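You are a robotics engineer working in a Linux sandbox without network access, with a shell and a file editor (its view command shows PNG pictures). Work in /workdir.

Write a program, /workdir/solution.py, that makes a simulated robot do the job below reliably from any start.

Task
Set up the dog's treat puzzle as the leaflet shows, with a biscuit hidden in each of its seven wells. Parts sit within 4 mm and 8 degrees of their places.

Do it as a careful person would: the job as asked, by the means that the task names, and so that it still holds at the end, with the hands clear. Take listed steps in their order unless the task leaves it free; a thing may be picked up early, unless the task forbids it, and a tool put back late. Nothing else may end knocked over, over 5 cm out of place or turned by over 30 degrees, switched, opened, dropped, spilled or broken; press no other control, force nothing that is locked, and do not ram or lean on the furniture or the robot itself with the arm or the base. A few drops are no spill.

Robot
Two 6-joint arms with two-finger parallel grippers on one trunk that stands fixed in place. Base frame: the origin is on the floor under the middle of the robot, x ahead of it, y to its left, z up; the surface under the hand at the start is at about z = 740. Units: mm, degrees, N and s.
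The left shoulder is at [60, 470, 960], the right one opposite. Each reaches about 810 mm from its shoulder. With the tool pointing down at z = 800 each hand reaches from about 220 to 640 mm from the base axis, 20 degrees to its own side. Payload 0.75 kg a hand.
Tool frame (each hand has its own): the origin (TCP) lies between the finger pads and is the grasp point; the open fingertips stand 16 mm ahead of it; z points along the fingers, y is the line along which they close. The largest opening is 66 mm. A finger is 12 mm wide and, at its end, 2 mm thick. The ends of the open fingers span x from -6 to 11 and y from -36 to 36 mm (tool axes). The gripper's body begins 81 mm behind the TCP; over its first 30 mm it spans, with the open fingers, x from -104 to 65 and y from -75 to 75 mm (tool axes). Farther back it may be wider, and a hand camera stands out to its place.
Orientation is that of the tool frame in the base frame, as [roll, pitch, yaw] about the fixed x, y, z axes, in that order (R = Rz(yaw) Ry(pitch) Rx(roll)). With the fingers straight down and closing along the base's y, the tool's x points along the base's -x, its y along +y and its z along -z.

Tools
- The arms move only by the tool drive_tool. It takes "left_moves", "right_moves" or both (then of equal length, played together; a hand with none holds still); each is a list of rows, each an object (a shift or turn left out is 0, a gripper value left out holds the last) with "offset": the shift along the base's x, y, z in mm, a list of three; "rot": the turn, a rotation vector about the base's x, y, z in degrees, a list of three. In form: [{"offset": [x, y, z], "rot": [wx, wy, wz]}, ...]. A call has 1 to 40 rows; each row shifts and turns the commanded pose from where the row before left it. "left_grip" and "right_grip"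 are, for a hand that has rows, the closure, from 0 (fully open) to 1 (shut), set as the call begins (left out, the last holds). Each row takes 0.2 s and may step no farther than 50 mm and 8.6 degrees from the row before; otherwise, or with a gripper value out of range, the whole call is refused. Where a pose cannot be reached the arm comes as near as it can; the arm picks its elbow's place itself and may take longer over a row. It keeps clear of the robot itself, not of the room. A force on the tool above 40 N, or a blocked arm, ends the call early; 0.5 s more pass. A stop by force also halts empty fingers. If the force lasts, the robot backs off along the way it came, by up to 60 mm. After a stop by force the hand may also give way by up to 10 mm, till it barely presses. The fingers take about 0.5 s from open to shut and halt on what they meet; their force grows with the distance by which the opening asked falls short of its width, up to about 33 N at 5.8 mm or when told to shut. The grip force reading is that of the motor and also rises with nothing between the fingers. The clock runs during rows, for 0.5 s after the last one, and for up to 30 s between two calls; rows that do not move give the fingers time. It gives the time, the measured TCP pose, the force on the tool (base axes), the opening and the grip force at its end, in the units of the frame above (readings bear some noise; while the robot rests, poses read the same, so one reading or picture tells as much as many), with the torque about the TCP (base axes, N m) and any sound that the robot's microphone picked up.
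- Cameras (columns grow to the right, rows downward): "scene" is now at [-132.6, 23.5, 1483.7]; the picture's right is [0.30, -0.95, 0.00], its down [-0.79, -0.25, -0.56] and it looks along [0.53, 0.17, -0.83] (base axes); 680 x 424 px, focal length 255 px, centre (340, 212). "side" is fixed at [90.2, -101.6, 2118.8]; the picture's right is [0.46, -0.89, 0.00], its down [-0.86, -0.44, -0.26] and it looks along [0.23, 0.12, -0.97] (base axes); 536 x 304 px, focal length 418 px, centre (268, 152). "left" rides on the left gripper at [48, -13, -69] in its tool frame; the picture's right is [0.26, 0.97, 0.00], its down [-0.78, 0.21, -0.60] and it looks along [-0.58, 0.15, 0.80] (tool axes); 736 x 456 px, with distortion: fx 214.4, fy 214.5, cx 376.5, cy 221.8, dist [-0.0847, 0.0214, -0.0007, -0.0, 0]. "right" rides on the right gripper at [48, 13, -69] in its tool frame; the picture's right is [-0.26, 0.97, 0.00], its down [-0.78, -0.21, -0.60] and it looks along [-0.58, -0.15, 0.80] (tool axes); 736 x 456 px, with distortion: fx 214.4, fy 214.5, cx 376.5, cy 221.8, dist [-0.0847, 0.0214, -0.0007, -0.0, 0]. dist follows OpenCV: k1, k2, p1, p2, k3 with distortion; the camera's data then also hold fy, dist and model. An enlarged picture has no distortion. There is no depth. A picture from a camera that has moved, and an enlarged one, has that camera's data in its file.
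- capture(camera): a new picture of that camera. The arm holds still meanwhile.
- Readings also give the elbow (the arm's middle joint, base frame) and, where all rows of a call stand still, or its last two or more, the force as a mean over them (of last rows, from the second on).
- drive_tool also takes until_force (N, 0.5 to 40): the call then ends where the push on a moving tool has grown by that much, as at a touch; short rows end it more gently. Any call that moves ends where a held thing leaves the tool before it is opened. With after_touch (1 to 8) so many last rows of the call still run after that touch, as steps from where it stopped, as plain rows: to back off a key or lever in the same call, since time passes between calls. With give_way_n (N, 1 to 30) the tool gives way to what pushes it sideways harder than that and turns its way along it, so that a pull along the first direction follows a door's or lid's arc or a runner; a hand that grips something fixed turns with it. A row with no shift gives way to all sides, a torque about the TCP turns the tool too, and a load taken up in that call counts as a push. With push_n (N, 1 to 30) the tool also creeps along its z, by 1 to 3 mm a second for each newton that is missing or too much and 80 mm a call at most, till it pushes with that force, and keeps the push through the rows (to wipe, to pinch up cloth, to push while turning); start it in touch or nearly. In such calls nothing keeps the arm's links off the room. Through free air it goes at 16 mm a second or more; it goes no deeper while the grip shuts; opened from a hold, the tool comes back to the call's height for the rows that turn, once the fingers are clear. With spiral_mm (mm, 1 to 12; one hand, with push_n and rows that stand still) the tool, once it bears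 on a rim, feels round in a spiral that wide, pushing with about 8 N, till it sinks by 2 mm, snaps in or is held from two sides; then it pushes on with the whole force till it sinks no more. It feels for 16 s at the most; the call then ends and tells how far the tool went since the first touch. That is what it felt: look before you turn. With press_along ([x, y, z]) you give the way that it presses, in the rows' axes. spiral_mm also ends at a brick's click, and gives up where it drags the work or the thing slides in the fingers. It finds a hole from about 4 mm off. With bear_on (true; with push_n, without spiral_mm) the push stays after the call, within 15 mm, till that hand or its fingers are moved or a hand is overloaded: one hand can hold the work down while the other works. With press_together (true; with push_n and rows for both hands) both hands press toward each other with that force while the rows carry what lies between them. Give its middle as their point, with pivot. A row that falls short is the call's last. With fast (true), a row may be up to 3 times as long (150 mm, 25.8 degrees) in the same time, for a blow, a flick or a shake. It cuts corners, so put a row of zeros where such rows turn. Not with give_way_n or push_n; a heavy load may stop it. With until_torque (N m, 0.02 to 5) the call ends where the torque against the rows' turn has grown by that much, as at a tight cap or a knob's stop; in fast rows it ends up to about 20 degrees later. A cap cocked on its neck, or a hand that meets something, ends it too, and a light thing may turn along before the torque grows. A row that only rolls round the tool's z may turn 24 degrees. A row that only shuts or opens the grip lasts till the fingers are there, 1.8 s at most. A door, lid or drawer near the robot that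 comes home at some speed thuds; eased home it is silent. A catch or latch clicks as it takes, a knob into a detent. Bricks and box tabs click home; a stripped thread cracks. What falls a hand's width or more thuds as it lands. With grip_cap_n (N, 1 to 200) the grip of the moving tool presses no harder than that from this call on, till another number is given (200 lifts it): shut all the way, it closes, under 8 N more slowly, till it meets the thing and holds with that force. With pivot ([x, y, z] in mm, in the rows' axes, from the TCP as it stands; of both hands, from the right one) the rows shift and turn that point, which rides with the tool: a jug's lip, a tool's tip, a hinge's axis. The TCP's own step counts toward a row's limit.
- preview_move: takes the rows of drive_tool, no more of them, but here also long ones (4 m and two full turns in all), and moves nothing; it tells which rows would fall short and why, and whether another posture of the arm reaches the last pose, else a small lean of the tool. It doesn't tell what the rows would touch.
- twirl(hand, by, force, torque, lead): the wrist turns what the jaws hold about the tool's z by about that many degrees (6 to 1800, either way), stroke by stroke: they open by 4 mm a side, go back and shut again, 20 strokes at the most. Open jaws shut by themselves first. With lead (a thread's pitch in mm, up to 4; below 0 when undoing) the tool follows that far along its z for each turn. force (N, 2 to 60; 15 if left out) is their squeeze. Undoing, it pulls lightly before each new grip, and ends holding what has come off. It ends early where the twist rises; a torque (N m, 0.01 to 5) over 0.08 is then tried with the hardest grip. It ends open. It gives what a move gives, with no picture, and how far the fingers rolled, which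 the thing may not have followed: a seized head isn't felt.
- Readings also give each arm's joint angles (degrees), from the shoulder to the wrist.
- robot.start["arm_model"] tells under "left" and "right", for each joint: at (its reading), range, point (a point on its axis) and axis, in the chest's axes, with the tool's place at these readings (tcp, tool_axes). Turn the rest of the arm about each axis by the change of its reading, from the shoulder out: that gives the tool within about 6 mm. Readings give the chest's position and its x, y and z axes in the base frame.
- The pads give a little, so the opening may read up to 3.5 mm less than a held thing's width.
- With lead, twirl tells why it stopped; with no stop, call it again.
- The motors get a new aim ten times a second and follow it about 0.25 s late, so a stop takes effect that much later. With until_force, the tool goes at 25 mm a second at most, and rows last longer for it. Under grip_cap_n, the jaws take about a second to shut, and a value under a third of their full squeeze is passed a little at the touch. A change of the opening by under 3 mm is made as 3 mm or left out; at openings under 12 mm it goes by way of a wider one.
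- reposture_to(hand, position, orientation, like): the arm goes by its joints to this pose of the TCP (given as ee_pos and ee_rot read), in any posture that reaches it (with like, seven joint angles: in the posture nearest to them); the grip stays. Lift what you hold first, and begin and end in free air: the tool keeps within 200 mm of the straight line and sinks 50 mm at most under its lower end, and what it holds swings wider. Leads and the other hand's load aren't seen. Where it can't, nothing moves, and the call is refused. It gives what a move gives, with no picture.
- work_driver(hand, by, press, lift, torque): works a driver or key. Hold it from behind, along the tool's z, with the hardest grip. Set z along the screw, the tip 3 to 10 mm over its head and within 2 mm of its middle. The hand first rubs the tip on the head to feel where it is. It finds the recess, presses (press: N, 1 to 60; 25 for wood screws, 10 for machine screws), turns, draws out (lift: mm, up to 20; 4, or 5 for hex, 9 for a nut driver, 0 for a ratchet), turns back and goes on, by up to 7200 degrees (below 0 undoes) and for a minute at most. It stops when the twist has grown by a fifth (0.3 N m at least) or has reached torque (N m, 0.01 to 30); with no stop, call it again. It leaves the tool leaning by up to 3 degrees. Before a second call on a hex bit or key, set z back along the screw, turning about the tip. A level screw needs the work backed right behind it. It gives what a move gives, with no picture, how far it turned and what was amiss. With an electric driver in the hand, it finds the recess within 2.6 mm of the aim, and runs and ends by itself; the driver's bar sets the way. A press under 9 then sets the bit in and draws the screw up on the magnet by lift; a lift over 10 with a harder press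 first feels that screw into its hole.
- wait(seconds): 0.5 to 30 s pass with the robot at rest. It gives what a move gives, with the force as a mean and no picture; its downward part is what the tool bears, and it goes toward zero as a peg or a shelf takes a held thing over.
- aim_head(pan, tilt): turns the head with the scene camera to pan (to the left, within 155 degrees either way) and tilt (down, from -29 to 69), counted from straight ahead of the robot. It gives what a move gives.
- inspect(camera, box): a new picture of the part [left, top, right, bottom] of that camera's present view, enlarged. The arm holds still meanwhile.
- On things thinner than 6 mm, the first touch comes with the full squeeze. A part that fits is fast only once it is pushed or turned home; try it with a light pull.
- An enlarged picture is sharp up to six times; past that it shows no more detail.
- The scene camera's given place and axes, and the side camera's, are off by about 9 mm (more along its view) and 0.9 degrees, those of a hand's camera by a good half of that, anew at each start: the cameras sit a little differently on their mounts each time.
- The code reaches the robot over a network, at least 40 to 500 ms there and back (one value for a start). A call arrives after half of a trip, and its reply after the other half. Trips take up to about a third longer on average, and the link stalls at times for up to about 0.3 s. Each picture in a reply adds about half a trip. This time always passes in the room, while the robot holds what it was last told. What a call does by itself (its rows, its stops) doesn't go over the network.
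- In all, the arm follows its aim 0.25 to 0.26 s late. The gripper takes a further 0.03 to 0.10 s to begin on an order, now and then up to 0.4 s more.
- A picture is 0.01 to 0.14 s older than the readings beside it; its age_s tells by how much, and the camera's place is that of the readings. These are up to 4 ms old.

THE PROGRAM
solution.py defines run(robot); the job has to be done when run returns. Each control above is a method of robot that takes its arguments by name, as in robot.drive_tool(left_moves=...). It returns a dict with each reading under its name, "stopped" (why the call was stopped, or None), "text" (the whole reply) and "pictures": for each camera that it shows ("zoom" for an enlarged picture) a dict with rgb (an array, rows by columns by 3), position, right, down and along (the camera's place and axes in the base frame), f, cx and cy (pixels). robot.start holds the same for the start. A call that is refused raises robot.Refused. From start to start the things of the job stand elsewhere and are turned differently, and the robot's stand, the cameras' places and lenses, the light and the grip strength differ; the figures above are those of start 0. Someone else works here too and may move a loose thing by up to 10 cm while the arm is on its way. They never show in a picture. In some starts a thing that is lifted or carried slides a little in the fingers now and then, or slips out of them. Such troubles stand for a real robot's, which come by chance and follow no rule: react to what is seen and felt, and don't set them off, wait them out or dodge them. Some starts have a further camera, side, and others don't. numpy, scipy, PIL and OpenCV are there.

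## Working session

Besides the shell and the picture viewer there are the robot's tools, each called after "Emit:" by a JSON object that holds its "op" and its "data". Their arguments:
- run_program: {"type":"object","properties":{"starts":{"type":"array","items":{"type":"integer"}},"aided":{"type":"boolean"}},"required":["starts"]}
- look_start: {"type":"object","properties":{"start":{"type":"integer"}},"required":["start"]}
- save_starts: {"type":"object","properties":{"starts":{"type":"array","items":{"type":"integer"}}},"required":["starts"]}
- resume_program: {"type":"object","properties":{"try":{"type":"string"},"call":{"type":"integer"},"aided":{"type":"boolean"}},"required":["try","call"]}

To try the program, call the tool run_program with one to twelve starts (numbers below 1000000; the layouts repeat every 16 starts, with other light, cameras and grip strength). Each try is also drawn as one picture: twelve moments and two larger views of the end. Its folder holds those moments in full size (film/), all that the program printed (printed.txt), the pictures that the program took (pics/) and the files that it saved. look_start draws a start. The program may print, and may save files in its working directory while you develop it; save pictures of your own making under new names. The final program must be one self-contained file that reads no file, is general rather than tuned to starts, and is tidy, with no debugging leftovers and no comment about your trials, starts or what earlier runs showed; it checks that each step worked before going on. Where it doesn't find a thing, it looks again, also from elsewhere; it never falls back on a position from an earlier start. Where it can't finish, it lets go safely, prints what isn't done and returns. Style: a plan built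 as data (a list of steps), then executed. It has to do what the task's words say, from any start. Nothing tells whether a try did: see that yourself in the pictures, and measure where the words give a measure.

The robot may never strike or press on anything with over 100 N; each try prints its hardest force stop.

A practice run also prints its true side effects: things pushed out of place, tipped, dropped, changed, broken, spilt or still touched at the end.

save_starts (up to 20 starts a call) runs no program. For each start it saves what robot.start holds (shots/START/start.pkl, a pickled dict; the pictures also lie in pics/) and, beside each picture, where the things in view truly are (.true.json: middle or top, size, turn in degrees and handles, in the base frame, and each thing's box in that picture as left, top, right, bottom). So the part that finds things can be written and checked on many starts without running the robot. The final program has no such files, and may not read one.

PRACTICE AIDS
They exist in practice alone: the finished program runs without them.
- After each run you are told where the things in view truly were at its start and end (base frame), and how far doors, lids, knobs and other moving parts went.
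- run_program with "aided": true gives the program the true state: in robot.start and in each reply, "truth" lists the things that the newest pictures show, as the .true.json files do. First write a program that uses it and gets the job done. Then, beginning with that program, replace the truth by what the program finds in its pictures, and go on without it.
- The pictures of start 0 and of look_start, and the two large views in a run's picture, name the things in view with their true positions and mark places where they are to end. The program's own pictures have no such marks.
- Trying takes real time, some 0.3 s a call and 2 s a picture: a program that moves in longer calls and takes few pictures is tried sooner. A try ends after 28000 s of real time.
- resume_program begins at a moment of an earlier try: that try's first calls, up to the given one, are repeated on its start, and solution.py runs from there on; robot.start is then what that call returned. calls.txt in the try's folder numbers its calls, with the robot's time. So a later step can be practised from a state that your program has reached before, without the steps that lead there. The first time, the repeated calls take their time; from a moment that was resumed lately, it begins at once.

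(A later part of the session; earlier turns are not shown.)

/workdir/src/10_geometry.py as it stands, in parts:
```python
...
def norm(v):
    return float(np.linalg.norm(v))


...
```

```bash
cd /workdir; cat src/70_job.py
```

```text
# ---------------------------------------------------------------- the job


@dataclass
class Step:
    action: str     # the name of the Job's method that does it
    kind: str
    place: tuple    # on the board

    def __str__(self):
        return f"{self.action} the {KINDS[self.kind].title} to {self.place} on the board"

    @property
    def seat(self):
        return pose((*self.place, Board.WELL_FLOOR if self.kind == "biscuit" else Board.DECK))

    def holds(self, part):
        """Whether the part is in this step's seat, if only cocked."""
        if part.kind != self.kind or part.seat is None:
            return False
        return part.shape is COVER or norm(part.seat[:2, 3] - self.place) < 20

    def met_by(self, part):
        return self.holds(part) and lean_of(part.seat) < 1 and (self.action == "put" or part.seat[0, 3] < self.place[0] + 1.2)


def leaflet_plan():
    """Biscuits into all wells, the covers along the track, the bone behind them, the cups over the far wells."""
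    steps = [Step("put", "biscuit", well) for well in sorted(Board.TRACK_WELLS + Board.RING_WELLS)]
    for colour, x in (("blue", -81.0), ("red", -27.8), ("yellow", 25.2)):
        steps += [Step("put", colour, Board.ENTRY), Step("slide", colour, (x, Board.TRACK_Y))]
    steps.append(Step("put", "bone", Board.ENTRY))
    return steps + [Step("put", colour, well) for colour, well in zip(("green", "orange", "orange", "green"), Board.RING_WELLS)]


# For each shape: the height of its seat's rim, and what share of its play a mm or a degree takes in the board's axes.
SOCKETS = {BISCUIT: (Board.DECK, (0.5, 0.5, 0.2, 0.15, 0.15, 0.03)),
           CUP: (Board.RING, (0.6, 0.6, 0.2, 0.17, 0.17, 0.03)),
           COVER: (Board.WALL, (0.5, 0.9, 0.2, 0.25, 0.25, 0.5)),
           BONE: (Board.WALL, (0.55, 0.9, 0.2, 0.25, 0.25, 0.5))}
COCKED = [(lean, 0) for lean in (30, 50, 70, 88)]     # the ways in which a biscuit can lean in its well


def in_track(x):
    return pose(np.stack(np.broadcast_arrays(x, Board.TRACK_Y, Board.DECK), -1))


@dataclass
class Load:
    """A part in a hand."""

    arm: Arm
    part: Part
    grip: Grip
    held: np.ndarray    # the part's pose in the tool's axes
    origin: tuple       # the tool's pose when it took the part, and how high the part's bottom was

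    @property
    def gripped(self):
        return -5.5 < self.arm.gap - self.grip.width < 6

    @property
    def carried(self):
        self.part.pose = self.arm.tool @ self.held
        return self.part


class Job:
    PARKS = {side: pose((260, 520 * sign, 1020), tool_axes(0, 0)) for side, sign in (("left", 1), ("right", -1))}

    def __init__(self, robot, plan):
        self.robot, self.plan, self.rig = robot, plan, Rig(robot.start)
        self.scene = Scene(self.rig)
        self.arms = {side: Arm(robot, self.rig, side) for side in SHOULDERS}
        self.out = None     # the arm that is not parked
        self.uncalibrated = list(self.arms.values())
        self.load = None
        self.setbacks = (Setback, robot.Refused, ValueError, cv2.error)     # the last two: a picture that nothing fits

    @property
    def undone(self):
        return [step for step in self.plan if not any(step.met_by(part) for part in self.scene.parts)]

    # -- looking from the head

    def wide_view(self, pan=0, tilt=50):
        self.park()
        self.robot.aim_head(pan=pan, tilt=tilt)
        return self.scene.view("scene", self.robot.capture(camera="scene")["pictures"]["scene"])

    def zoom(self, wide, low, high):
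        """An enlarged view of that part of the table, within the head's wide view."""
        corners = wide.pixels(inv(self.rig.camera(wide)), slab(low[0], high[0], low[1], high[1], TABLE + 20))
        half = np.minimum((np.ptp(corners, axis=0) / wide.size).max(), 1) * wide.size / 2
        middle = np.clip((corners.min(0) + corners.max(0)) / 2, half, wide.size - half)
        reply = self.robot.inspect(camera="scene", box=np.r_[middle - half, middle + half].astype(int).tolist())
        return self.scene.view("scene", reply["pictures"]["zoom"])

    def find_board(self):
        """Gives an enlarged view of it."""
        known = [self.rig.x[Rig.BOARD].copy()] if "scene" in self.scene.casts else []
        for direction in ((0, 50), (25, 55), (-25, 55), (0, 38)):
            wide = self.wide_view(*direction)
            for place in known + list(self.scene.spot_board(wide)):
                view = self.zoom(wide, place[:2] - 190, place[:2] + 190)
                self.rig.suppose_board(*place)
                if self.scene.sight_board(view) is not None:
                    return view
        raise GivingUp("the board was not found")

    def survey(self, columns=3, rows=1, pan=0):
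        """Finds the loose parts anew, tile by tile."""
        wide = self.wide_view(pan)
        self.scene.sight_table(wide)
        xs, ys = np.linspace(self.scene.front, self.scene.front + 520, rows + 1), np.linspace(-690, 690, columns + 1)
        found = []
        for low, high in zip(itertools.product(xs[:-1], ys[:-1]), itertools.product(xs[1:], ys[1:])):
            found += self.scene.find(self.zoom(wide, low, high), np.subtract(low, 30), np.add(high, 30))
        self.scene.parts = self.scene.placed
        self.scene.add(found)

    def check_wells(self, view):
        """A biscuit may have fallen into a well unseen; it counts as cocked till a hand has looked."""
        for step in self.undone:
            if step.kind == "biscuit" and not any(map(step.holds, self.scene.parts)):
                mouth = apply(self.rig.board, circle(*step.place, Board.DECK - 1, 7)[:, :3])[None]
                if self.scene.onto(view, mouth, view.coloured(KINDS[step.kind].tints))[1].mean() > 0.6:
                    self.scene.parts.append(Part(step.kind, None, seat=step.seat @ pose(rotation=rot_y(30))))
        self.scene.follow_board()

    def review(self):
        """Looks whether what shows of the puzzle still sits in its place; what does not is loose again."""
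        view = self.find_board()
        for part in [part for part in self.scene.placed if part.shape is not BISCUIT]:
            seen = self.scene.track(view, part.kind, part.pose, spread((0.5, 0.5, 2), (2, 2, 0.5)), self.scene.without(part))
            if seen.score < 0.25 or norm(seen.centre - part.centre) > 4:
                part.seat = None

    # -- looking from a hand

    def look(self, arm):
        if self.load is not None:
            self.load.part.pose = arm.tool @ self.load.held
        view = self.scene.view(arm.side, self.robot.capture(camera=arm.side)["pictures"][arm.side], arm.gap)
        view.given = arm.read @ self.rig.mounts[arm.side]
        return view

    def board_in(self, view):
        board = self.scene.sight_board(view)
        if board is None:
            raise Setback("the board is not where it was")
        return board

    def calibrate(self, arm):
        """Learns the errors of an arm's readings from views of the board."""
        to_board = self.rig.board[:2, 3] - SHOULDERS[arm.side][:2]
        radial, sightings = np.arctan2(to_board[1], to_board[0]) / DEG, 0
        for turn, tilt, reach in ((0, 0, 550), (50, 0, 565), (-50, 0, 565), (0, 28, 640)):
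            place = SHOULDERS[arm.side][:2] + unit(to_board) * min(reach, norm(to_board) - 30)
            self.travel(arm, pose((*place, TABLE + 125), tool_axes(radial + turn, tilt)), FULL_GAP)
            view = self.look(arm)
            self.scene.sight_fingers(view, arm.gap)
            sightings += self.scene.sight_board(view) is not None
        if sightings < 2:
            raise Setback("the board is not where it was")

    def refind(self, view, part):
        """Looks for the part where it was and then farther round; its neighbours are noted anew too."""
        centre = part.centre[:2]
        for reach in (60, 150):
            if self.scene.update(self.scene.find(view, centre - reach, centre + reach), part):
                return
        self.scene.parts.remove(part)
        raise Setback(f"the {part} is not where it was")

    def confirm(self, view, part):
        """Takes a last look at a part between the open fingers. Tells whether it lies as it was thought to."""
        cov = spread((1, 1, 3 if part.shape.period else 0.01), (4, 4, 1.5))
        seen, *crosswise = (self.scene.track(view, part.kind, spun(part.pose, turn), cov, self.scene.without(part))
                            for turn in ((0, 90) if part.shape is COVER else (0,)))
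        if seen.score < 0.38 or any(other.score > seen.score for other in crosswise):
            return False
        part.pose = self.scene.grounded(view, seen)
        return True

    def sight_load(self, view, doubt):
        """Notes how the part sits in the hand; it may have slid there."""
        load, seen = self.load, None
        if not load.gripped:
            raise Setback(f"the {load.part} has left the hand")
        for lean, shift in ((1.5, doubt), (7, 3), (14, 7)):
            if seen is None or seen.score < 0.76:
                cov = spread((lean, lean, lean + doubt if load.part.shape.period else 0.01), shift, pose(inv(load.held)[:3, 3]))
                other = self.scene.track(view, load.part.kind, load.part.pose, cov)
                seen = other if seen is None or other.score > seen.score + 0.12 else seen
        if seen.score > 0.35:
            load.held, load.part.pose = inv(load.arm.tool) @ seen.pose, seen.pose
        return seen.score > 0.35

    def sight_seat(self, view, board, part, seat):
        """Notes whether the part lies flat in this seat, and where it is seen if it does not."""
        others, turn, along = self.scene.without(part), 2 if part.shape.period else 0.01, 3 if part.shape is COVER else 1.5
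        flat = self.scene.track(view, part.kind, board @ seat, spread((0.3, 0.3, turn), (along, 1, 2.5)), others)
        free = self.scene.track(view, part.kind, board @ seat, spread((6, 6, turn), (along + 2, 3, 3)), others)
        best = flat if flat.score > free.score - 0.12 else free
        lying, found = inv(board) @ flat.pose, inv(board) @ best.pose
        under_lips = part.shape is COVER and found[0, 3] < Board.LIP_END + 24
        seated = (best.score > (0.6 if part.shape is BISCUIT else 0.4)
                  and (np.abs(found - seat)[:3, 3] < (2.5 * along, 4, 4.8)).all()
                  and part.shape.half_width * np.sin(lean_of(found) * DEG) < (4.5 if under_lips else 2.3))
        part.seat = pose((*lying[:2, 3], seat[2, 3]), rot_z(yaw_of(lying))) if seated else None
        if part.shape is BISCUIT and not seated:
            best = self.scene.examine_tumbled(view, part.kind, (board @ seat)[:3, 3], others, COCKED, 2.5)
            if best.score > 0.42 and best.bottom < TABLE + Board.DECK - 8 and norm((best.centre - (board @ seat)[:3, 3])[:2]) < 6:
                part.seat = inv(board) @ best.pose
        if seated or best.score > 0.42:
            part.pose = board @ part.seat if seated else best.pose

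    def sight_if_seated(self, view, part):
        """A part that was taken for loose may sit in a seat of its kind already."""
        x, y = apply(inv(self.rig.board), part.centre)[:2]
        seats = [step.seat for step in self.undone if step.kind == part.kind]
        for seat in [in_track(np.clip(x, -82, 82))] if part.shape is COVER else seats:
            if norm(seat[:2, 3] - (x, y)) < 13:
                self.sight_seat(view, self.board_in(view), part, seat)
        return part.seat is not None

    # -- moving

    def note_failure(self):
        """The next attempt will shun the hand's present pose."""
        if self.out is not None:
            self.scene.failures.append(self.out.tool)

    def park(self):
        if self.out is not None:
            self.travel(self.out, self.PARKS[self.out.side])
        self.out = None

    def travel(self, arm, goal, gap=None):
        """An empty hand goes high. A load is carried low, so that it never has far to fall."""
        if self.out is not arm:
            self.park()
        self.out, points = arm, hand_points(round(max(arm.gap, gap or 0)))
        if self.load is None:
            arm.follow(*Planner(self.scene).way(arm.side, arm.tool, goal, points, least=70), step=40, gap=gap)
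        else:
            part = self.load.carried
            points = np.vstack([points, apply(self.load.held, distinct(part.shape.points, 6, 99))])
            arm.follow(*Planner(self.scene, part).way(arm.side, arm.tool, goal, points, ramp=1.2), step=28)

    def poise(self, part, points, gap):
        """The arm and the poses, all turned alike, that best bring the fingers' ends to these points by the part."""
        planner, choices = Planner(self.scene, part), []
        for (side, arm), tilt in itertools.product(self.arms.items(), TILTS):
            tools = pose(np.array(points)[:, None], tool_axes(AZIMUTHS, tilt)) @ pose(-Fingers.END)
            costs = np.max([planner.costs(side, at, gap) for at in tools], 0) + (tilt / 25) ** 2 + 2 * (arm is not self.out)
            choices.append((costs.min(), arm, tools[:, costs.argmin()]))
        cost, arm, tools = min(choices, key=lambda choice: choice[0])
        if cost > SAFE_COST:
            raise Setback(f"the {part} is out of reach")
        return arm, tools

    def look_down_on(self, part):
        arm, (tool,) = self.poise(part, [part.centre + 45 * UP], 45)
        self.travel(arm, tool, 45)
        return self.look(arm)

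    # -- taking a part and leaving it

    @staticmethod
    def above(part, tool, height):
        """The tool's pose raised till the fingers' ends are so high over the part."""
        return raised(tool, part.peak[2] + height - apply(tool, Fingers.END)[2])

    def tip_flat(self, part, seat):
        """Tips a biscuit that is cocked in its well, with a stroke of the shut fingers against its raised half."""
        view = self.look_down_on(part)
        board = self.board_in(view)
        self.sight_seat(view, board, part, seat)
        if part.seat is None or lean_of(part.seat) < 1:
            return
        face = part.pose[:3, 2] * np.sign(part.pose[2, 2])
        end = apply(board, (*seat[:2, 3], Board.DECK + 1)) - 8 * unit(face * (1, 1, 0))
        arm, (start, end) = self.poise(part, [end + 22 * face + 3 * UP, end], 4)
        self.travel(arm, self.above(part, start, 9), 4)
        arm.settle(self.above(part, start, 6), 1.5)
        arm.move(start)
        arm.move(end, step=3, free=False)
        arm.lift(35)
        self.note_failure()

    def take(self, part, leg, target):
        """Grips the part. Gives the leg that it is held for, or None if that has to be planned anew."""
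        if leg.safe:
            hover = self.above(part, part.pose @ leg.grip.tool(leg.azimuth), max(55 - part.shape.height, 21))
            self.travel(self.arms[leg.side], hover, leg.grip.wide)
        view, arm = self.look(self.out) if leg.safe else self.look_down_on(part), self.out
        if self.sight_if_seated(view, part):
            return None
        self.refind(view, part)
        if self.sight_if_seated(view, part):
            return None
        leg = Planner(self.scene, part).route(part, target)
        if not leg.safe:
            raise Setback(f"the {part} is out of reach")
        if leg.side != arm.side:
            return None
        grip, hold = leg.grip, leg.grip.tool(leg.azimuth)
        self.travel(arm, self.above(part, part.pose @ hold, 9), grip.wide)
        if not self.confirm(self.look(arm), part):
            return self.note_failure()
        arm.settle(self.above(part, part.pose @ hold, 6), 3)
        arm.move(part.pose @ hold)
        arm.settle(part.pose @ hold, 1.8, tries=3)
        arm.set_gap(0, grip_cap_n=grip.force)
        self.load = Load(arm, part, grip, inv(hold), (arm.tool, part.bottom))
        if not self.load.gripped:
            self.load = None
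            arm.set_gap(grip.wide)
            return self.note_failure()
        return leg

    def let_go(self):
        load, part = self.load, self.load.carried
        self.load = None
        load.arm.set_gap(load.grip.loose)
        load.arm.follow(line(load.arm.tool, self.above(part, load.arm.tool, 25)), step=12)

    def set_down(self, tool, floor):
        """Leaves the load with the tool about at this pose, as low as the part's bottom asks."""
        load, arm = self.load, self.load.arm

        def over(height):
            return raised(tool, floor + height - Part(load.part.kind, tool @ load.held).bottom)

        self.travel(arm, over(18))
        self.sight_load(self.look(arm), 2.0)
        arm.move(over(5))
        arm.move(over(-0.5), free=False)
        self.let_go()

    def fit(self, seat):
        """Lowers the load into its seat, again if it lands on the rim. Tells whether it went in."""
        load, arm, shape, board = self.load, self.load.arm, self.load.part.shape, self.rig.board
        (rim, shares), dipped = SOCKETS[shape], False

        def at(height):
            return raised(board @ seat, height - seat[2, 3]) @ inv(load.held)

        self.travel(arm, arm.swung(at(rim), Board.LIP + 12 - rim))
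        for attempt in range(10):
            view = self.look(arm)
            board = self.board_in(view)
            if not self.sight_load(view, 1.0 if attempt else 2.5):
                return False
            now = inv(board) @ load.part.pose
            depth = max(seat[2, 3], TABLE + Board.DECK - apply(at(0), hand_points(round(arm.gap)))[:, 2].min())
            highest_edge = now[2, 3] + shape.half_width * np.sin(lean_of(now) * DEG)
            if highest_edge < max(rim - 2, depth + 2.5) and norm((now - seat)[:2, 3] * shares[:2]) < 2.2:
                return True
            if depth > rim + 1 or not np.isfinite(strain(arm.side, at(rim))):
                return False
            # The last stretch is made by the shoulder alone, which is the surest joint; a miss along its swing counts little.
            entering = at(rim - 1.5)
            along_swing = np.eye(6)
            along_swing[:, 2] += np.eye(6)[2] - difference(arm.swung(entering, 1) @ load.held, entering @ load.held)
            care = np.diag(shares) @ np.kron(np.eye(2), board[:3, :3].T) @ along_swing
            hover = arm.swung(entering, 9.5 if shape.period else 7)
            if dipped and (now[2, 3] > rim - 1.5 or lean_of(now) > 4):
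                arm.move(arm.swung(arm.tool, rim + 5 - now[2, 3]), load.held, care)
                dipped = False
            if not dipped:
                far = arm.miss(hover, load.held, care) > 3.5
                arm.settle(hover, 1.0, load.held, care)
                if far:
                    continue
            arm.move(arm.swung(entering, depth - 0.5 - (rim - 1.5)), load.held, care, step=4, free=False)
            dipped = True
        return False

    # -- the steps

    def put(self, step):
        """Brings a part of the step's kind one leg nearer to its seat."""
        for part in filter(step.holds, self.scene.parts):
            return self.tip_flat(part, step.seat)
        for search in ((3, 1, 0), (5, 2, 0), (4, 2, 15), (4, 2, -15), None):
            parts = [part for part in self.scene.loose if part.kind == step.kind]
            if parts:
                break
            if search is None:
                raise GivingUp(f"no loose {KINDS[step.kind].title} was found")
            self.survey(*search)
            self.scene.fallen.add(step.kind)
        target = self.rig.board @ raised(step.seat, 11 if step.kind == "biscuit" else 0)
        leg, part = min(((Planner(self.scene, part).route(part, target), part) for part in parts),
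                        key=lambda pair: (not self.scene.on_board(pair[1].centre), pair[0].cost))
        leg = self.take(part, leg, target)
        if leg is None:
            return
        arm, seat = self.load.arm, spun(step.seat, yaw_of(inv(target) @ leg.target))
        if not leg.final:
            self.set_down(leg.target @ inv(self.load.held), Part(part.kind, leg.target).bottom)
        elif self.fit(seat):
            self.let_go()
            view = self.look(arm)
            self.sight_seat(view, self.board_in(view), part, seat)
        else:
            self.note_failure()
            self.set_down(*self.load.origin)

    def slide(self, step):
        """Pushes the cover's knob along the track with the inside of one finger, looking between the strokes."""
        part = next(part for part in self.scene.placed if part.kind == step.kind)
        gap, planner, choices = 30, Planner(self.scene, part), []
        stops = np.linspace(part.seat[0, 3], step.place[0], 9)
        for side, tilt, azimuth in itertools.product(SHOULDERS, TILTS, range(50, 131, 10)):
            hold = Grip(tilt, 15 + 0.06 * abs(tilt), 20, 0).tool(azimuth)
            costs = np.maximum.accumulate(planner.costs(side, self.rig.board @ in_track(stops) @ hold, gap))
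            costs += (tilt / 25) ** 2 + ((azimuth - 90) / 35) ** 2 + np.r_[np.inf, np.linspace(9, 3, 7), 0]
            choices.append((costs.min() + 0.3 * (self.arms[side] is not self.out), side, hold, azimuth, stops[costs.argmin()]))
        cost, side, hold, azimuth, stop = min(choices, key=lambda choice: choice[0])
        if not np.isfinite(cost):
            raise GivingUp("the track is out of reach")
        arm, touching = self.arms[side], pose((10 - gap / 2) * rot_z(azimuth - 90)[:, 0]) @ hold
        self.travel(arm, self.rig.board @ raised(in_track(stops[0]), 24) @ hold, gap)
        board = self.board_in(self.look(arm))
        arm.settle(board @ raised(in_track(stops[0]), 17) @ hold, 2.2)
        arm.move(board @ in_track(stops[0]) @ hold)
        x, extra = stops[0], 0.0
        while x > stop + 1 and extra < 6:
            goal = max(x - (20 if x > Board.LIP_END + 12 else 60), stop + 3 * (x > stop + 15))
            arm.move(board @ in_track(goal - extra) @ touching, free=False)
            view = self.look(arm)
            board = self.board_in(view)
            pushed = (inv(board) @ arm.tool @ inv(touching))[0, 3]
            self.sight_seat(view, board, part, spun(in_track(min(pushed, x)), yaw_of(part.seat)))
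            if part.seat is None:
                break
            x, extra = part.seat[0, 3], extra + 1.5 * (part.seat[0, 3] > x - 1)
        arm.move(board @ in_track(x) @ hold)
        arm.lift(35)

    # -- the whole

    def prepare(self):
        for side, arm in self.arms.items():
            self.scene.sight_fingers(self.scene.view(side, self.robot.start["pictures"][side]), arm.gap)
            arm.reposture(self.PARKS[side])

    def clear_hands(self):
        """Puts back what is held and takes the hand away."""
        arm, load = self.out, self.load
        if load is not None:
            self.scene.fallen.add(load.part.kind)
            with suppress(*self.setbacks):
                if load.gripped:
                    self.set_down(*load.origin)
            self.load = None
        if arm is not None:
            with suppress(Setback):
                arm.set_gap(min(arm.gap + 7, FULL_GAP))
            with suppress(Setback):
                arm.lift(max(TABLE + 110 - arm.tool[2, 3], 5))
                arm.set_gap(FULL_GAP)
                self.park()
            arm.reposture(self.PARKS[arm.side])
            self.out = None

    def take_stock(self):
        self.clear_hands()
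        self.check_wells(self.find_board())
        self.survey()
        while self.uncalibrated:
            self.calibrate(self.uncalibrated[0])
            self.uncalibrated.pop(0)

    def work(self, attempts_per_step=14):
        """Does the first step that is not done, again and again. After a setback everything is looked at anew."""
        attempts, in_doubt, reviewed = Counter(), True, False
        while self.undone or not reviewed or self.out is not None:
            task = str(self.undone[0]) if self.undone else "finish"
            attempts[task] += 1
            if attempts[task] == 1:
                self.scene.failures.clear()
            if attempts[task] > attempts_per_step:
                raise GivingUp(f"no way was found to {task}")
            try:
                if in_doubt:
                    self.take_stock()
                    in_doubt = False
                if self.undone:
                    getattr(self, self.undone[0].action)(self.undone[0])
                elif not reviewed:
                    self.review()
                    reviewed = True
                else:
                    self.park()
            except self.setbacks as setback:
                print(f"Setback: {setback}")
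                self.note_failure()
                in_doubt = True


def run(robot):
    job = Job(robot, leaflet_plan())
    try:
        job.prepare()
        job.work()
    except (GivingUp, *job.setbacks) as trouble:
        print(f"Stopped: {trouble}. Not done:", "; ".join(map(str, job.undone)) or "the last check")
        with suppress(*job.setbacks):
            job.clear_hands()
```

```bash
cd /workdir; cat runs/035_start128/pics/000_left.json; echo; ls runs/035_start128/pics | grep png | tr '\n' ' '; echo; head -30 runs/035_start128/calls.txt | cut -c1-200
```

```text
{"position": [292.3, 84.3, 1101.9], "right": [-0.2566, 0.9664, 0.0125], "down": [0.7791, 0.1992, 0.5944], "along": [0.572, 0.1623, -0.804], "f": 214.4, "cx": 376.5, "cy": 221.8, "fy": 214.5, "dist": [-0.0847, 0.0214, -0.0007, -0.0, 0], "model": "radial", "age_s": 0.104}
000_left.png 000_right.png 000_scene.png 000_side.png 005_scene.png 006_zoom.png 008_scene.png 009_zoom.png 010_zoom.png 011_zoom.png 015_left.png 018_left.png 021_left.png 024_left.png 029_right.png 032_right.png 035_right.png 038_right.png 043_left.png 045_left.png 051_left.png 056_left.png 059_left.png 062_left.png 064_left.png 073_left.png 075_left.png 077_left.png 081_left.png 085_right.png 088_right.png 094_right.png 098_right.png 102_right.png 104_right.png 106_right.png 111_right.png 115_right.png 118_right.png 120_right.png 123_right.png 127_right.png 131_right.png 134_right.png 136_right.png 139_right.png 143_right.png 147_right.png 150_right.png 152_right.png 154_right.png 160_right.png 163_right.png 166_right.png 169_right.png 173_left.png 175_left.png 180_left.png 189_right.png 191_right.png 197_right.png 201_right.png 204_right.png 206_right.png 210_right.png 212_right.png 215_right.png 217_right.png 219_right.png 225_left.png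 227_left.png 232_left.png 236_left.png 240_left.png 243_right.png 247_right.png 250_right.png 252_right.png 254_right.png 258_right.png 260_right.png 265_right.png 268_right.png 271_right.png 273_right.png 277_right.png 279_right.png 282_right.png 287_left.png 289_left.png 294_left.png 301_right.png 303_right.png 309_right.png 315_right.png 318_right.png 322_left.png 324_left.png 328_left.png 331_left.png 334_left.png 338_right.png 340_right.png 344_right.png 347_right.png 350_right.png 354_left.png 356_left.png 360_left.png 368_right.png 370_right.png 376_right.png 381_right.png 384_right.png 386_right.png 389_right.png 396_right.png 399_right.png 402_right.png 405_scene.png 406_zoom.png 
1 2.4 s reposture_to
2 4.8 s reposture_to
3 6.2 s aim_head
4 6.5 s capture
5 7.2 s inspect
6 9.0 s aim_head
7 9.3 s capture
8 9.8 s inspect
9 11.1 s inspect
10 17.2 s inspect
11 27.5 s drive_tool
12 27.7 s capture
13 33.3 s drive_tool
14 33.6 s capture
15 41.8 s drive_tool
16 42.1 s capture
17 48.3 s drive_tool
18 48.6 s capture
19 56.8 s drive_tool
20 64.0 s drive_tool
21 64.3 s capture
22 70.1 s drive_tool
23 70.4 s capture
24 78.5 s drive_tool
25 78.7 s capture
26 84.6 s drive_tool
27 84.9 s capture
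28 94.0 s drive_tool
29 102.1 s drive_tool
30 102.4 s capture
```

```bash
cd /workdir; cat > dev/wells.py <<'EOF'
"""wells.py OUT  RUN:bx,by,yaw:well[,well] ...  : crops of a well over time (well 0-2 track, 3-6 rings)"""
import sys,glob,os,json,cv2,numpy as np
W=[(-81,-43),(-27,-43),(27,-43),(-96,46),(-32,46),(32,46),(96,46)]
rows=[]
for a in sys.argv[2:]:
    run,b,ws=a.split(':'); bx,by,yaw=map(float,b.split(',')); t=np.radians(yaw); R=np.array([[np.cos(t),-np.sin(t)],[np.sin(t),np.cos(t)]])
    for w in map(int,ws.split(',')):
        P=np.r_[R@W[w]+(bx,by),765]; crops=[]
        for f in sorted(glob.glob(f'/workdir/runs/{run}/pics/*.png')):
            if 'left' not in f and 'right' not in f: continue
            c=json.load(open(f[:-4]+'.json')); d=P-c['position']; x,y,z=[d@c[k] for k in('right','down','along')]
            if z<40 or np.linalg.norm(d)>230: continue
            u,v=x/z,y/z; r2=u*u+v*v; k=1+c['dist'][0]*r2+c['dist'][1]*r2*r2
            px,py=c['cx']+c['f']*u*k,c['cy']+c['f']*v*k
            if not(30<px<706 and 25<py<430) or r2>2.5: continue
            im=cv2.imread(f); h=int(42*c['f']/z)
            crop=cv2.getRectSubPix(im,(2*h,2*h),(float(px),float(py))); crop=cv2.resize(crop,(110,110))
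            cv2.putText(crop,os.path.basename(f)[:3],(2,12),0,.4,(0,255,255),1); crops.append(crop)
        n=len(crops); lo,hi=(.35,.85) if w<3 else (.55,1)
        sel=[crops[int(i)] for i in np.linspace(lo*(n-1),hi*(n-1),13)]
        cv2.putText(sel[0],f'{run[-3:]} w{w}',(2,104),0,.45,(255,0,255),2)
        rows.append(np.hstack(sel))
cv2.imwrite(sys.argv[1],np.vstack(rows))
EOF
python3 - <<'EOF'
import numpy as np
W=np.array([(-81,-43),(-27,-43),(27,-43),(-96,46),(-32,46),(32,46),(96,46)])
D={128:"458 -20 -89|413 61 503 11 502 77 414 -49 504 -116 503 -53",
131:"450 -10 -90|406 -38 406 17 495 -42 495 87 497 -106 406 70",
133:"500 90 -90|456 62 545 123 456 117 455 171 546 -6 545 187",
135:"439 -6 -97|495 84 473 -108 487 20 392 -27 407 80 398 26",
136:"450 -10 -90|495 -43 494 86 495 -107 406 16 495 21 406 72",
138:"452 -7 -91|500 89 496 -40 498 23 409 20 497 -105 411 75",
139:"439 30 -86|487 1 390 109 491 -63 397 -1 478 129"}
out=[]
for s,t in D.items():
    b,p=[np.array(x.split(),float) for x in t.split('|')]; a=np.radians(b[2]); R=np.array([[np.cos(a),-np.sin(a)],[np.sin(a),np.cos(a)]])
    q=(p.reshape(-1,2)-b[:2])@R; got={int(np.linalg.norm(W-x,axis=1).argmin()) for x in q}
    out.append(f"035_start{s}:{b[0]},{b[1]},{b[2]}:"+",".join(map(str,sorted(set(range(7))-got))))
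print(" ".join(out)); open('/tmp/args','w').write(" ".join(out))
EOF
python3 dev/wells.py pics/m1.png $(cat /tmp/args)
```

```text
035_start128:458.0,-20.0,-89.0:1 035_start131:450.0,-10.0,-90.0:4 035_start133:500.0,90.0,-90.0:5 035_start135:439.0,-6.0,-97.0:5 035_start136:450.0,-10.0,-90.0:2 035_start138:452.0,-7.0,-91.0:2 035_start139:439.0,30.0,-86.0:1,4
```

View /workdir/pics/m1.png

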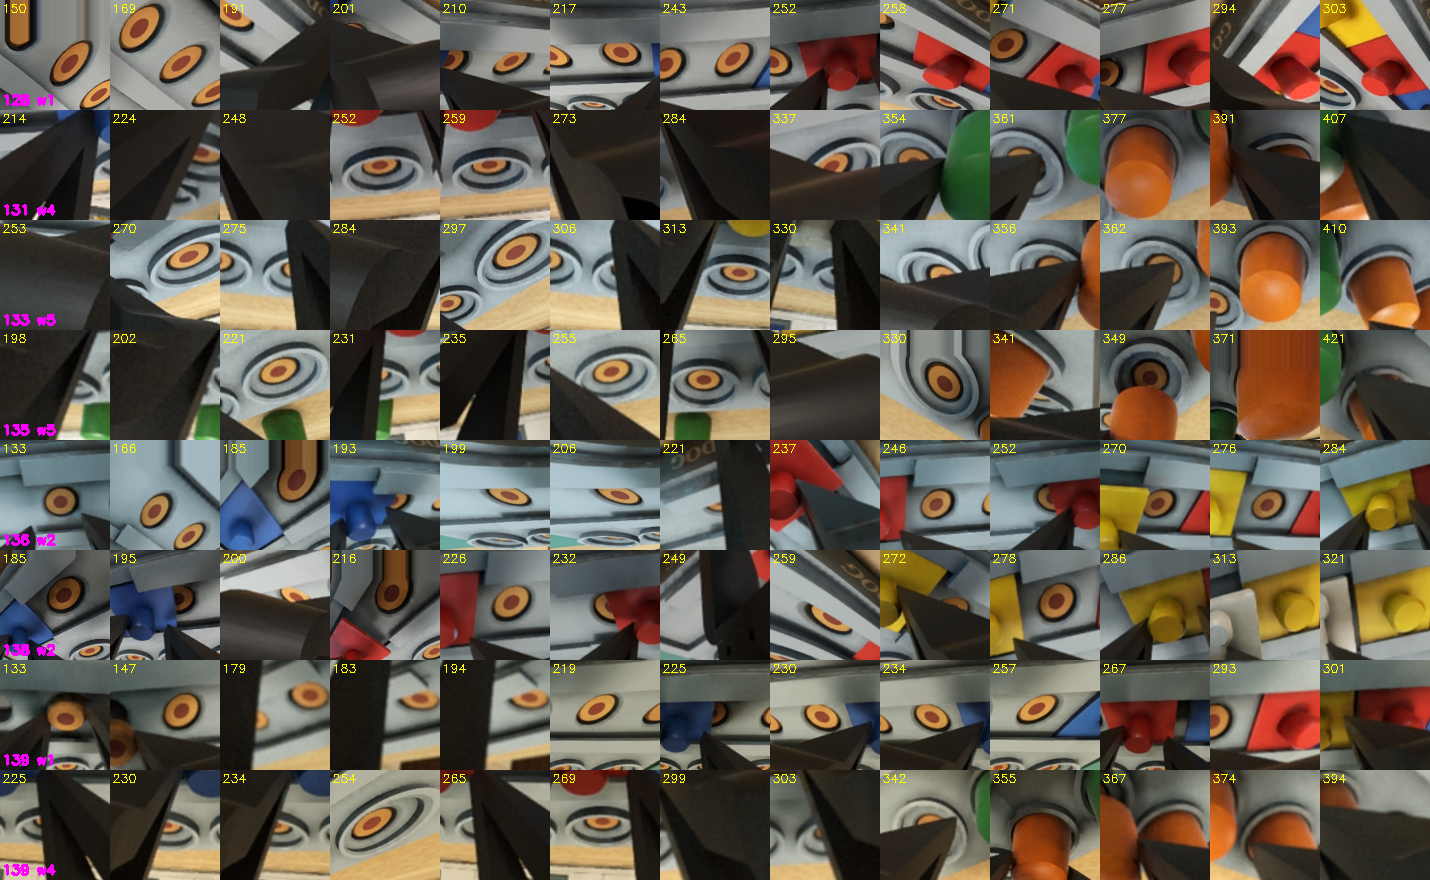

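```bash
cd /workdir; cat > dev/measure2.py <<'EOF'
import numpy as np,sys
def report(D):
  for s,t in D.items():
    b,tr,c=[np.array(p.split(),float) for p in t.split('|')]; a=np.radians(b[2]); R=np.array([[np.cos(a),-np.sin(a)],[np.sin(a),np.cos(a)]])
    tr=tr.reshape(4,3); e=np.linalg.norm((tr[:,:2]-b[:2])@R-[(u,-43) for u in(-81,-27,27,81)],axis=1)
    cu=(c.reshape(4,2)-b[:2])@R; o=np.argsort(cu[:,0]); cu=cu[o]; ec=np.linalg.norm(cu-[(u,46) for u in(-96,-32,32,96)],axis=1)
    print(s,'track',e.round(1),'turn',np.abs((tr[:,2]-b[2]+90)%180-90).max(),'cups',ec.max().round(1),''.join('GOOG'[i] for i in o))
if __name__=='__main__': report({
128:"458 -20 -89|413 61 91 414 8 -89 415 -45 91 415 -101 91|502 77 505 -52 503 12 505 -116",
129:"440 -57 -89|394 24 91 396 -29 91 398 -82 91 398 -139 91|484 41 484 -23 486 -89 487 -152",
130:"444 6 -90|401 88 -90 400 35 90 401 -18 90 402 -75 -90|491 -89 489 40 491 -26 489 103",
131:"450 -10 -90|406 72 90 406 19 -90 407 -34 90 406 -91 90|495 86 495 23 495 -42 495 -106",
132:"561 -120 -91|519 -38 -91 518 -91 -91 519 -144 89 516 -200 89|606 -218 606 -153 607 -89 608 -26",
133:"500 90 -90|458 171 90 458 118 -90 458 65 -90 456 11 90|545 186 545 123 545 59 547 -6",
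134:"474 -20 -86|424 59 94 428 6 -86 434 -47 -86 437 -103 -86|513 79 517 16 522 -49 527 -113",
135:"439 -6 -97|407 81 -97 399 27 83 392 -26 83 386 -81 83|473 -107 480 -43 489 20 496 84",
136:"450 -10 -90|406 72 90 406 17 90 407 -36 -90 406 -92 90|495 87 495 22 495 -42 495 -107",
137:"455 -40 -90|411 42 -90 411 -11 -90 413 -64 -90 411 -122 -90|501 56 501 -72 501 -8 501 -136",
138:"452 -7 -91|412 76 -91 409 23 -91 409 -30 -91 408 -88 89|500 88 498 25 497 -40 496 -103",
139:"439 30 -86|392 109 94 395 56 94 397 1 94 402 -54 -87|479 130 483 66 487 0 491 -63"})
EOF
python3 dev/measure2.py; cat runs/035_start138/printed.txt | head -20; sed -n 370,480p runs/035_start138/calls.txt | cut -c1-100 | awk '{printf "%s | ", $0} END {print ""}'; ls runs/035_start138/pics | grep png | tr '\n' ' ' | cut -c1500-
```

```text
128 track [1.  1.8 2.8 1.6] turn 0.0 cups 1.1 GOOG
129 track [1.8 1.8 2.8 0.5] turn 0.0 cups 1.9 GOOG
130 track [1.  2.2 3.  1. ] turn 0.0 cups 2.2 GOOG
131 track [1.4 2.2 3.  1. ] turn 0.0 cups 1.4 GOOG
132 track [0.5 1.3 2.7 0.6] turn 0.0 cups 1.4 GOOG
133 track [1.  1.4 2.2 2.2] turn 0.0 cups 1.4 GOOG
134 track [1.9 2.4 3.1 0.8] turn 0.0 cups 1.1 GOOG
135 track [1.6 1.1 1.9 0.5] turn 0.0 cups 0.8 GOOG
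136 track [1.4 1.  1.  1.4] turn 0.0 cups 1.4 GOOG
137 track [1.4 2.2 3.2 1.4] turn 0.0 cups 0.0 GOOG
138 track [2.  2.3 3.3 0.9] turn 0.0 cups 1.0 GOOG
139 track [2.  2.2 1.4 0.3] turn 1.0 cups 1.3 GOOG
Setback: stopped in row 28 (right hand): the held thing left the tool; the commanded pose is now the measured one
Setback: the green cup is not where it was
Setback: the green cup is not where it was
Setback: the green cup is not where it was
Setback: the green cup is not where it was
Setback: the green cup is not where it was
370 902.3 s drive_tool | 371 904.7 s drive_tool | 372 906.0 s drive_tool | 373 912.6 s drive_tool | 374 913.5 s reposture_to | 375 914.6 s aim_head | 376 914.8 s capture | 377 915.2 s inspect | 378 916.7 s aim_head | 379 916.8 s capture | 380 917.1 s inspect | 381 921.9 s inspect | 382 925.8 s inspect | 383 933.5 s drive_tool | 384 933.6 s capture | 385 941.6 s drive_tool | 386 944.0 s drive_tool | 387 945.2 s drive_tool | 388 951.9 s drive_tool | 389 952.7 s reposture_to | 390 953.9 s aim_head | 391 954.0 s capture | 392 954.5 s inspect | 393 956.0 s aim_head | 394 956.1 s capture | 395 956.4 s inspect | 396 961.2 s inspect | 397 965.1 s inspect | 398 973.9 s drive_tool | 399 974.0 s capture | 400 982.4 s drive_tool | 401 984.8 s drive_tool | 402 986.0 s drive_tool | 403 994.0 s drive_tool | 404 994.9 s reposture_to | 405 996.0 s aim_head | 406 996.1 s capture | 407 996.6 s inspect | 408 998.0 s aim_head | 409 998.1 s capture | 410 998.5 s inspect | 411 1003.3 s inspect | 412 1007.4 s inspect | 413 1014.9 s drive_tool | 414 1015.0 s capture | 415 1021.5 s drive_tool | 416 1021.6 s capture | 417 1024.5 s drive_tool | 418 1026.1 s drive_tool | 419 1028.9 s drive_tool | 420 1035.3 s drive_tool | 421 1035.4 s capture | 422 1037.7 s drive_tool | 423 1039.4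 s drive_tool | 424 1040.8 s drive_tool | 425 1043.6 s drive_tool | 426 1049.9 s drive_tool | 427 1050.0 s capture | 428 1057.1 s drive_tool | 429 1057.2 s capture | 430 1063.6 s drive_tool | 431 1063.7 s capture | 432 1069.1 s drive_tool | 433 1071.1 s drive_tool | 434 1072.3 s drive_tool | 435 1080.0 s drive_tool | 436 1080.8 s reposture_to | 437 1082.0 s aim_head | 438 1082.1 s capture | 439 1082.5 s inspect | 440 1083.9 s aim_head | 441 1084.0 s capture | 442 1084.3 s inspect | 443 1088.2 s inspect | 444 1091.0 s inspect | 445 1097.1 s drive_tool | 446 1097.3 s capture | 447 1104.8 s drive_tool | 448 1104.9 s capture | 449 1106.8 s drive_tool | 450 1109.2 s drive_tool | 451 1111.8 s drive_tool | 452 1120.5 s drive_tool | 453 1121.5 s drive_tool | 454 1121.6 s capture | 455 1123.7 s drive_tool | 456 1125.3 s drive_tool | 457 1126.5 s drive_tool | 458 1129.1 s drive_tool | 459 1136.7 s drive_tool | 460 1136.8 s capture | 461 1141.2 s drive_tool | 462 1141.3 s capture | 463 1144.0 s drive_tool | 464 1146.4 s drive_tool | 465 1154.3 s drive_tool | 466 1154.4 s capture | 467 1157.1 s drive_tool | 468 1157.2 s capture | 469 1159.6 s drive_tool | 470 1161.3 s drive_tool | 471 1162.9 s drive_tool | 472 1165.5 s drive_tool | 473 1165.6 s capture | 474 1168.0 s drive_tool | 475 1170.6 s drive_tool | 476 1170.7 s capture | 477 1178.9 s drive_tool | 478 1180.1 s aim_head | 479 1180.2 s capture | 480 1180.7 s inspect | 
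ht.png 367_right.png 370_right.png 373_right.png 375_right.png 377_right.png 379_right.png 381_right.png 394_scene.png 395_zoom.png 397_scene.png 398_zoom.png 399_zoom.png 400_zoom.png 402_right.png 409_scene.png 410_zoom.png 412_scene.png 413_zoom.png 414_zoom.png 415_zoom.png 417_right.png 424_scene.png 425_zoom.png 427_scene.png 428_zoom.png 429_zoom.png 430_zoom.png 432_right.png 439_scene.png 440_zoom.png 442_scene.png 443_zoom.png 444_zoom.png 445_zoom.png 447_right.png 454_scene.png 455_zoom.png 457_scene.png 458_zoom.png 459_zoom.png 460_zoom.png 462_right.png 464_right.png 469_right.png 475_right.png 478_right.png 480_right.png 487_scene.png 488_zoom.png 490_scene.png 491_zoom.png 492_zoom.png 493_zoom.png 495_right.png 497_right.png 503_right.png 509_right.png 512_right.png 516_right.png 518_right.png 523_right.png 526_right.png 529_scene.png 530_zoom.png 
```

View /workdir/runs/035_start138/film.png

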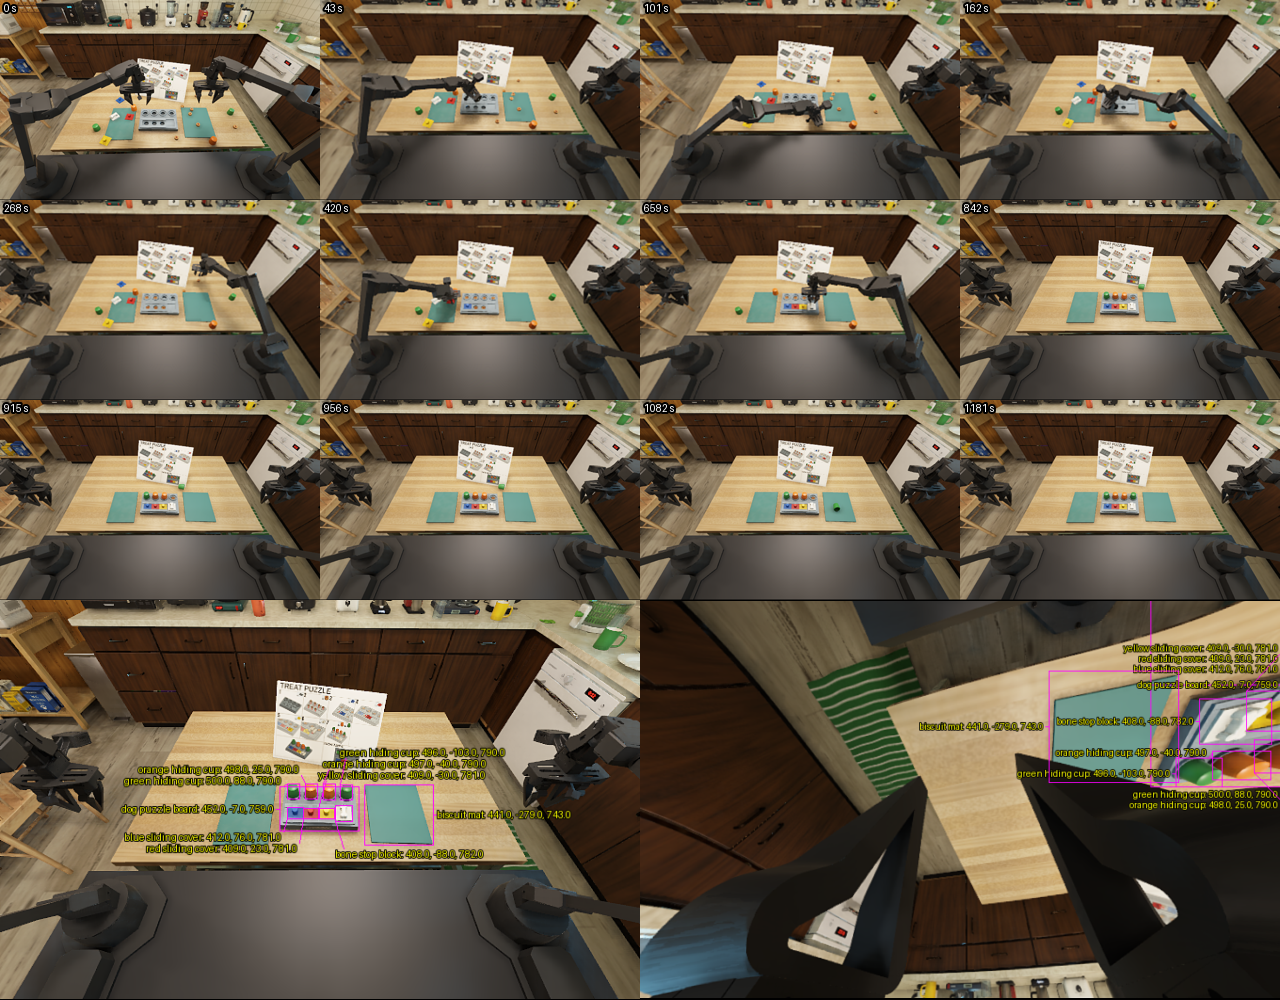

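```bash
cd /workdir; python3 - <<'EOF'
import cv2,numpy as np,glob
d='/workdir/runs/035_start138/pics/'
ims=[]
for n in ['399_zoom','402_right','417_right','432_right','447_right','462_right','464_right','469_right','475_right','478_right','480_right','495_right']:
    im=cv2.imread(d+n+'.png'); im=cv2.resize(im,(490,304),interpolation=cv2.INTER_AREA); cv2.putText(im,n,(4,14),0,.5,(0,255,255),1); ims.append(im)
cv2.imwrite('pics/m1.png',np.vstack([np.hstack(ims[k:k+3]) for k in range(0,12,3)]))
EOF
ls src; wc -l src/*
```

```text
10_geometry.py
20_shapes.py
30_vision.py
40_kinematics.py
45_rig.py
47_arm.py
50_scene.py
60_planner.py
70_job.py
  106 src/10_geometry.py
  212 src/20_shapes.py
  205 src/30_vision.py
   60 src/40_kinematics.py
   63 src/45_rig.py
  126 src/47_arm.py
  341 src/50_scene.py
  221 src/60_planner.py
  514 src/70_job.py
 1848 total
```

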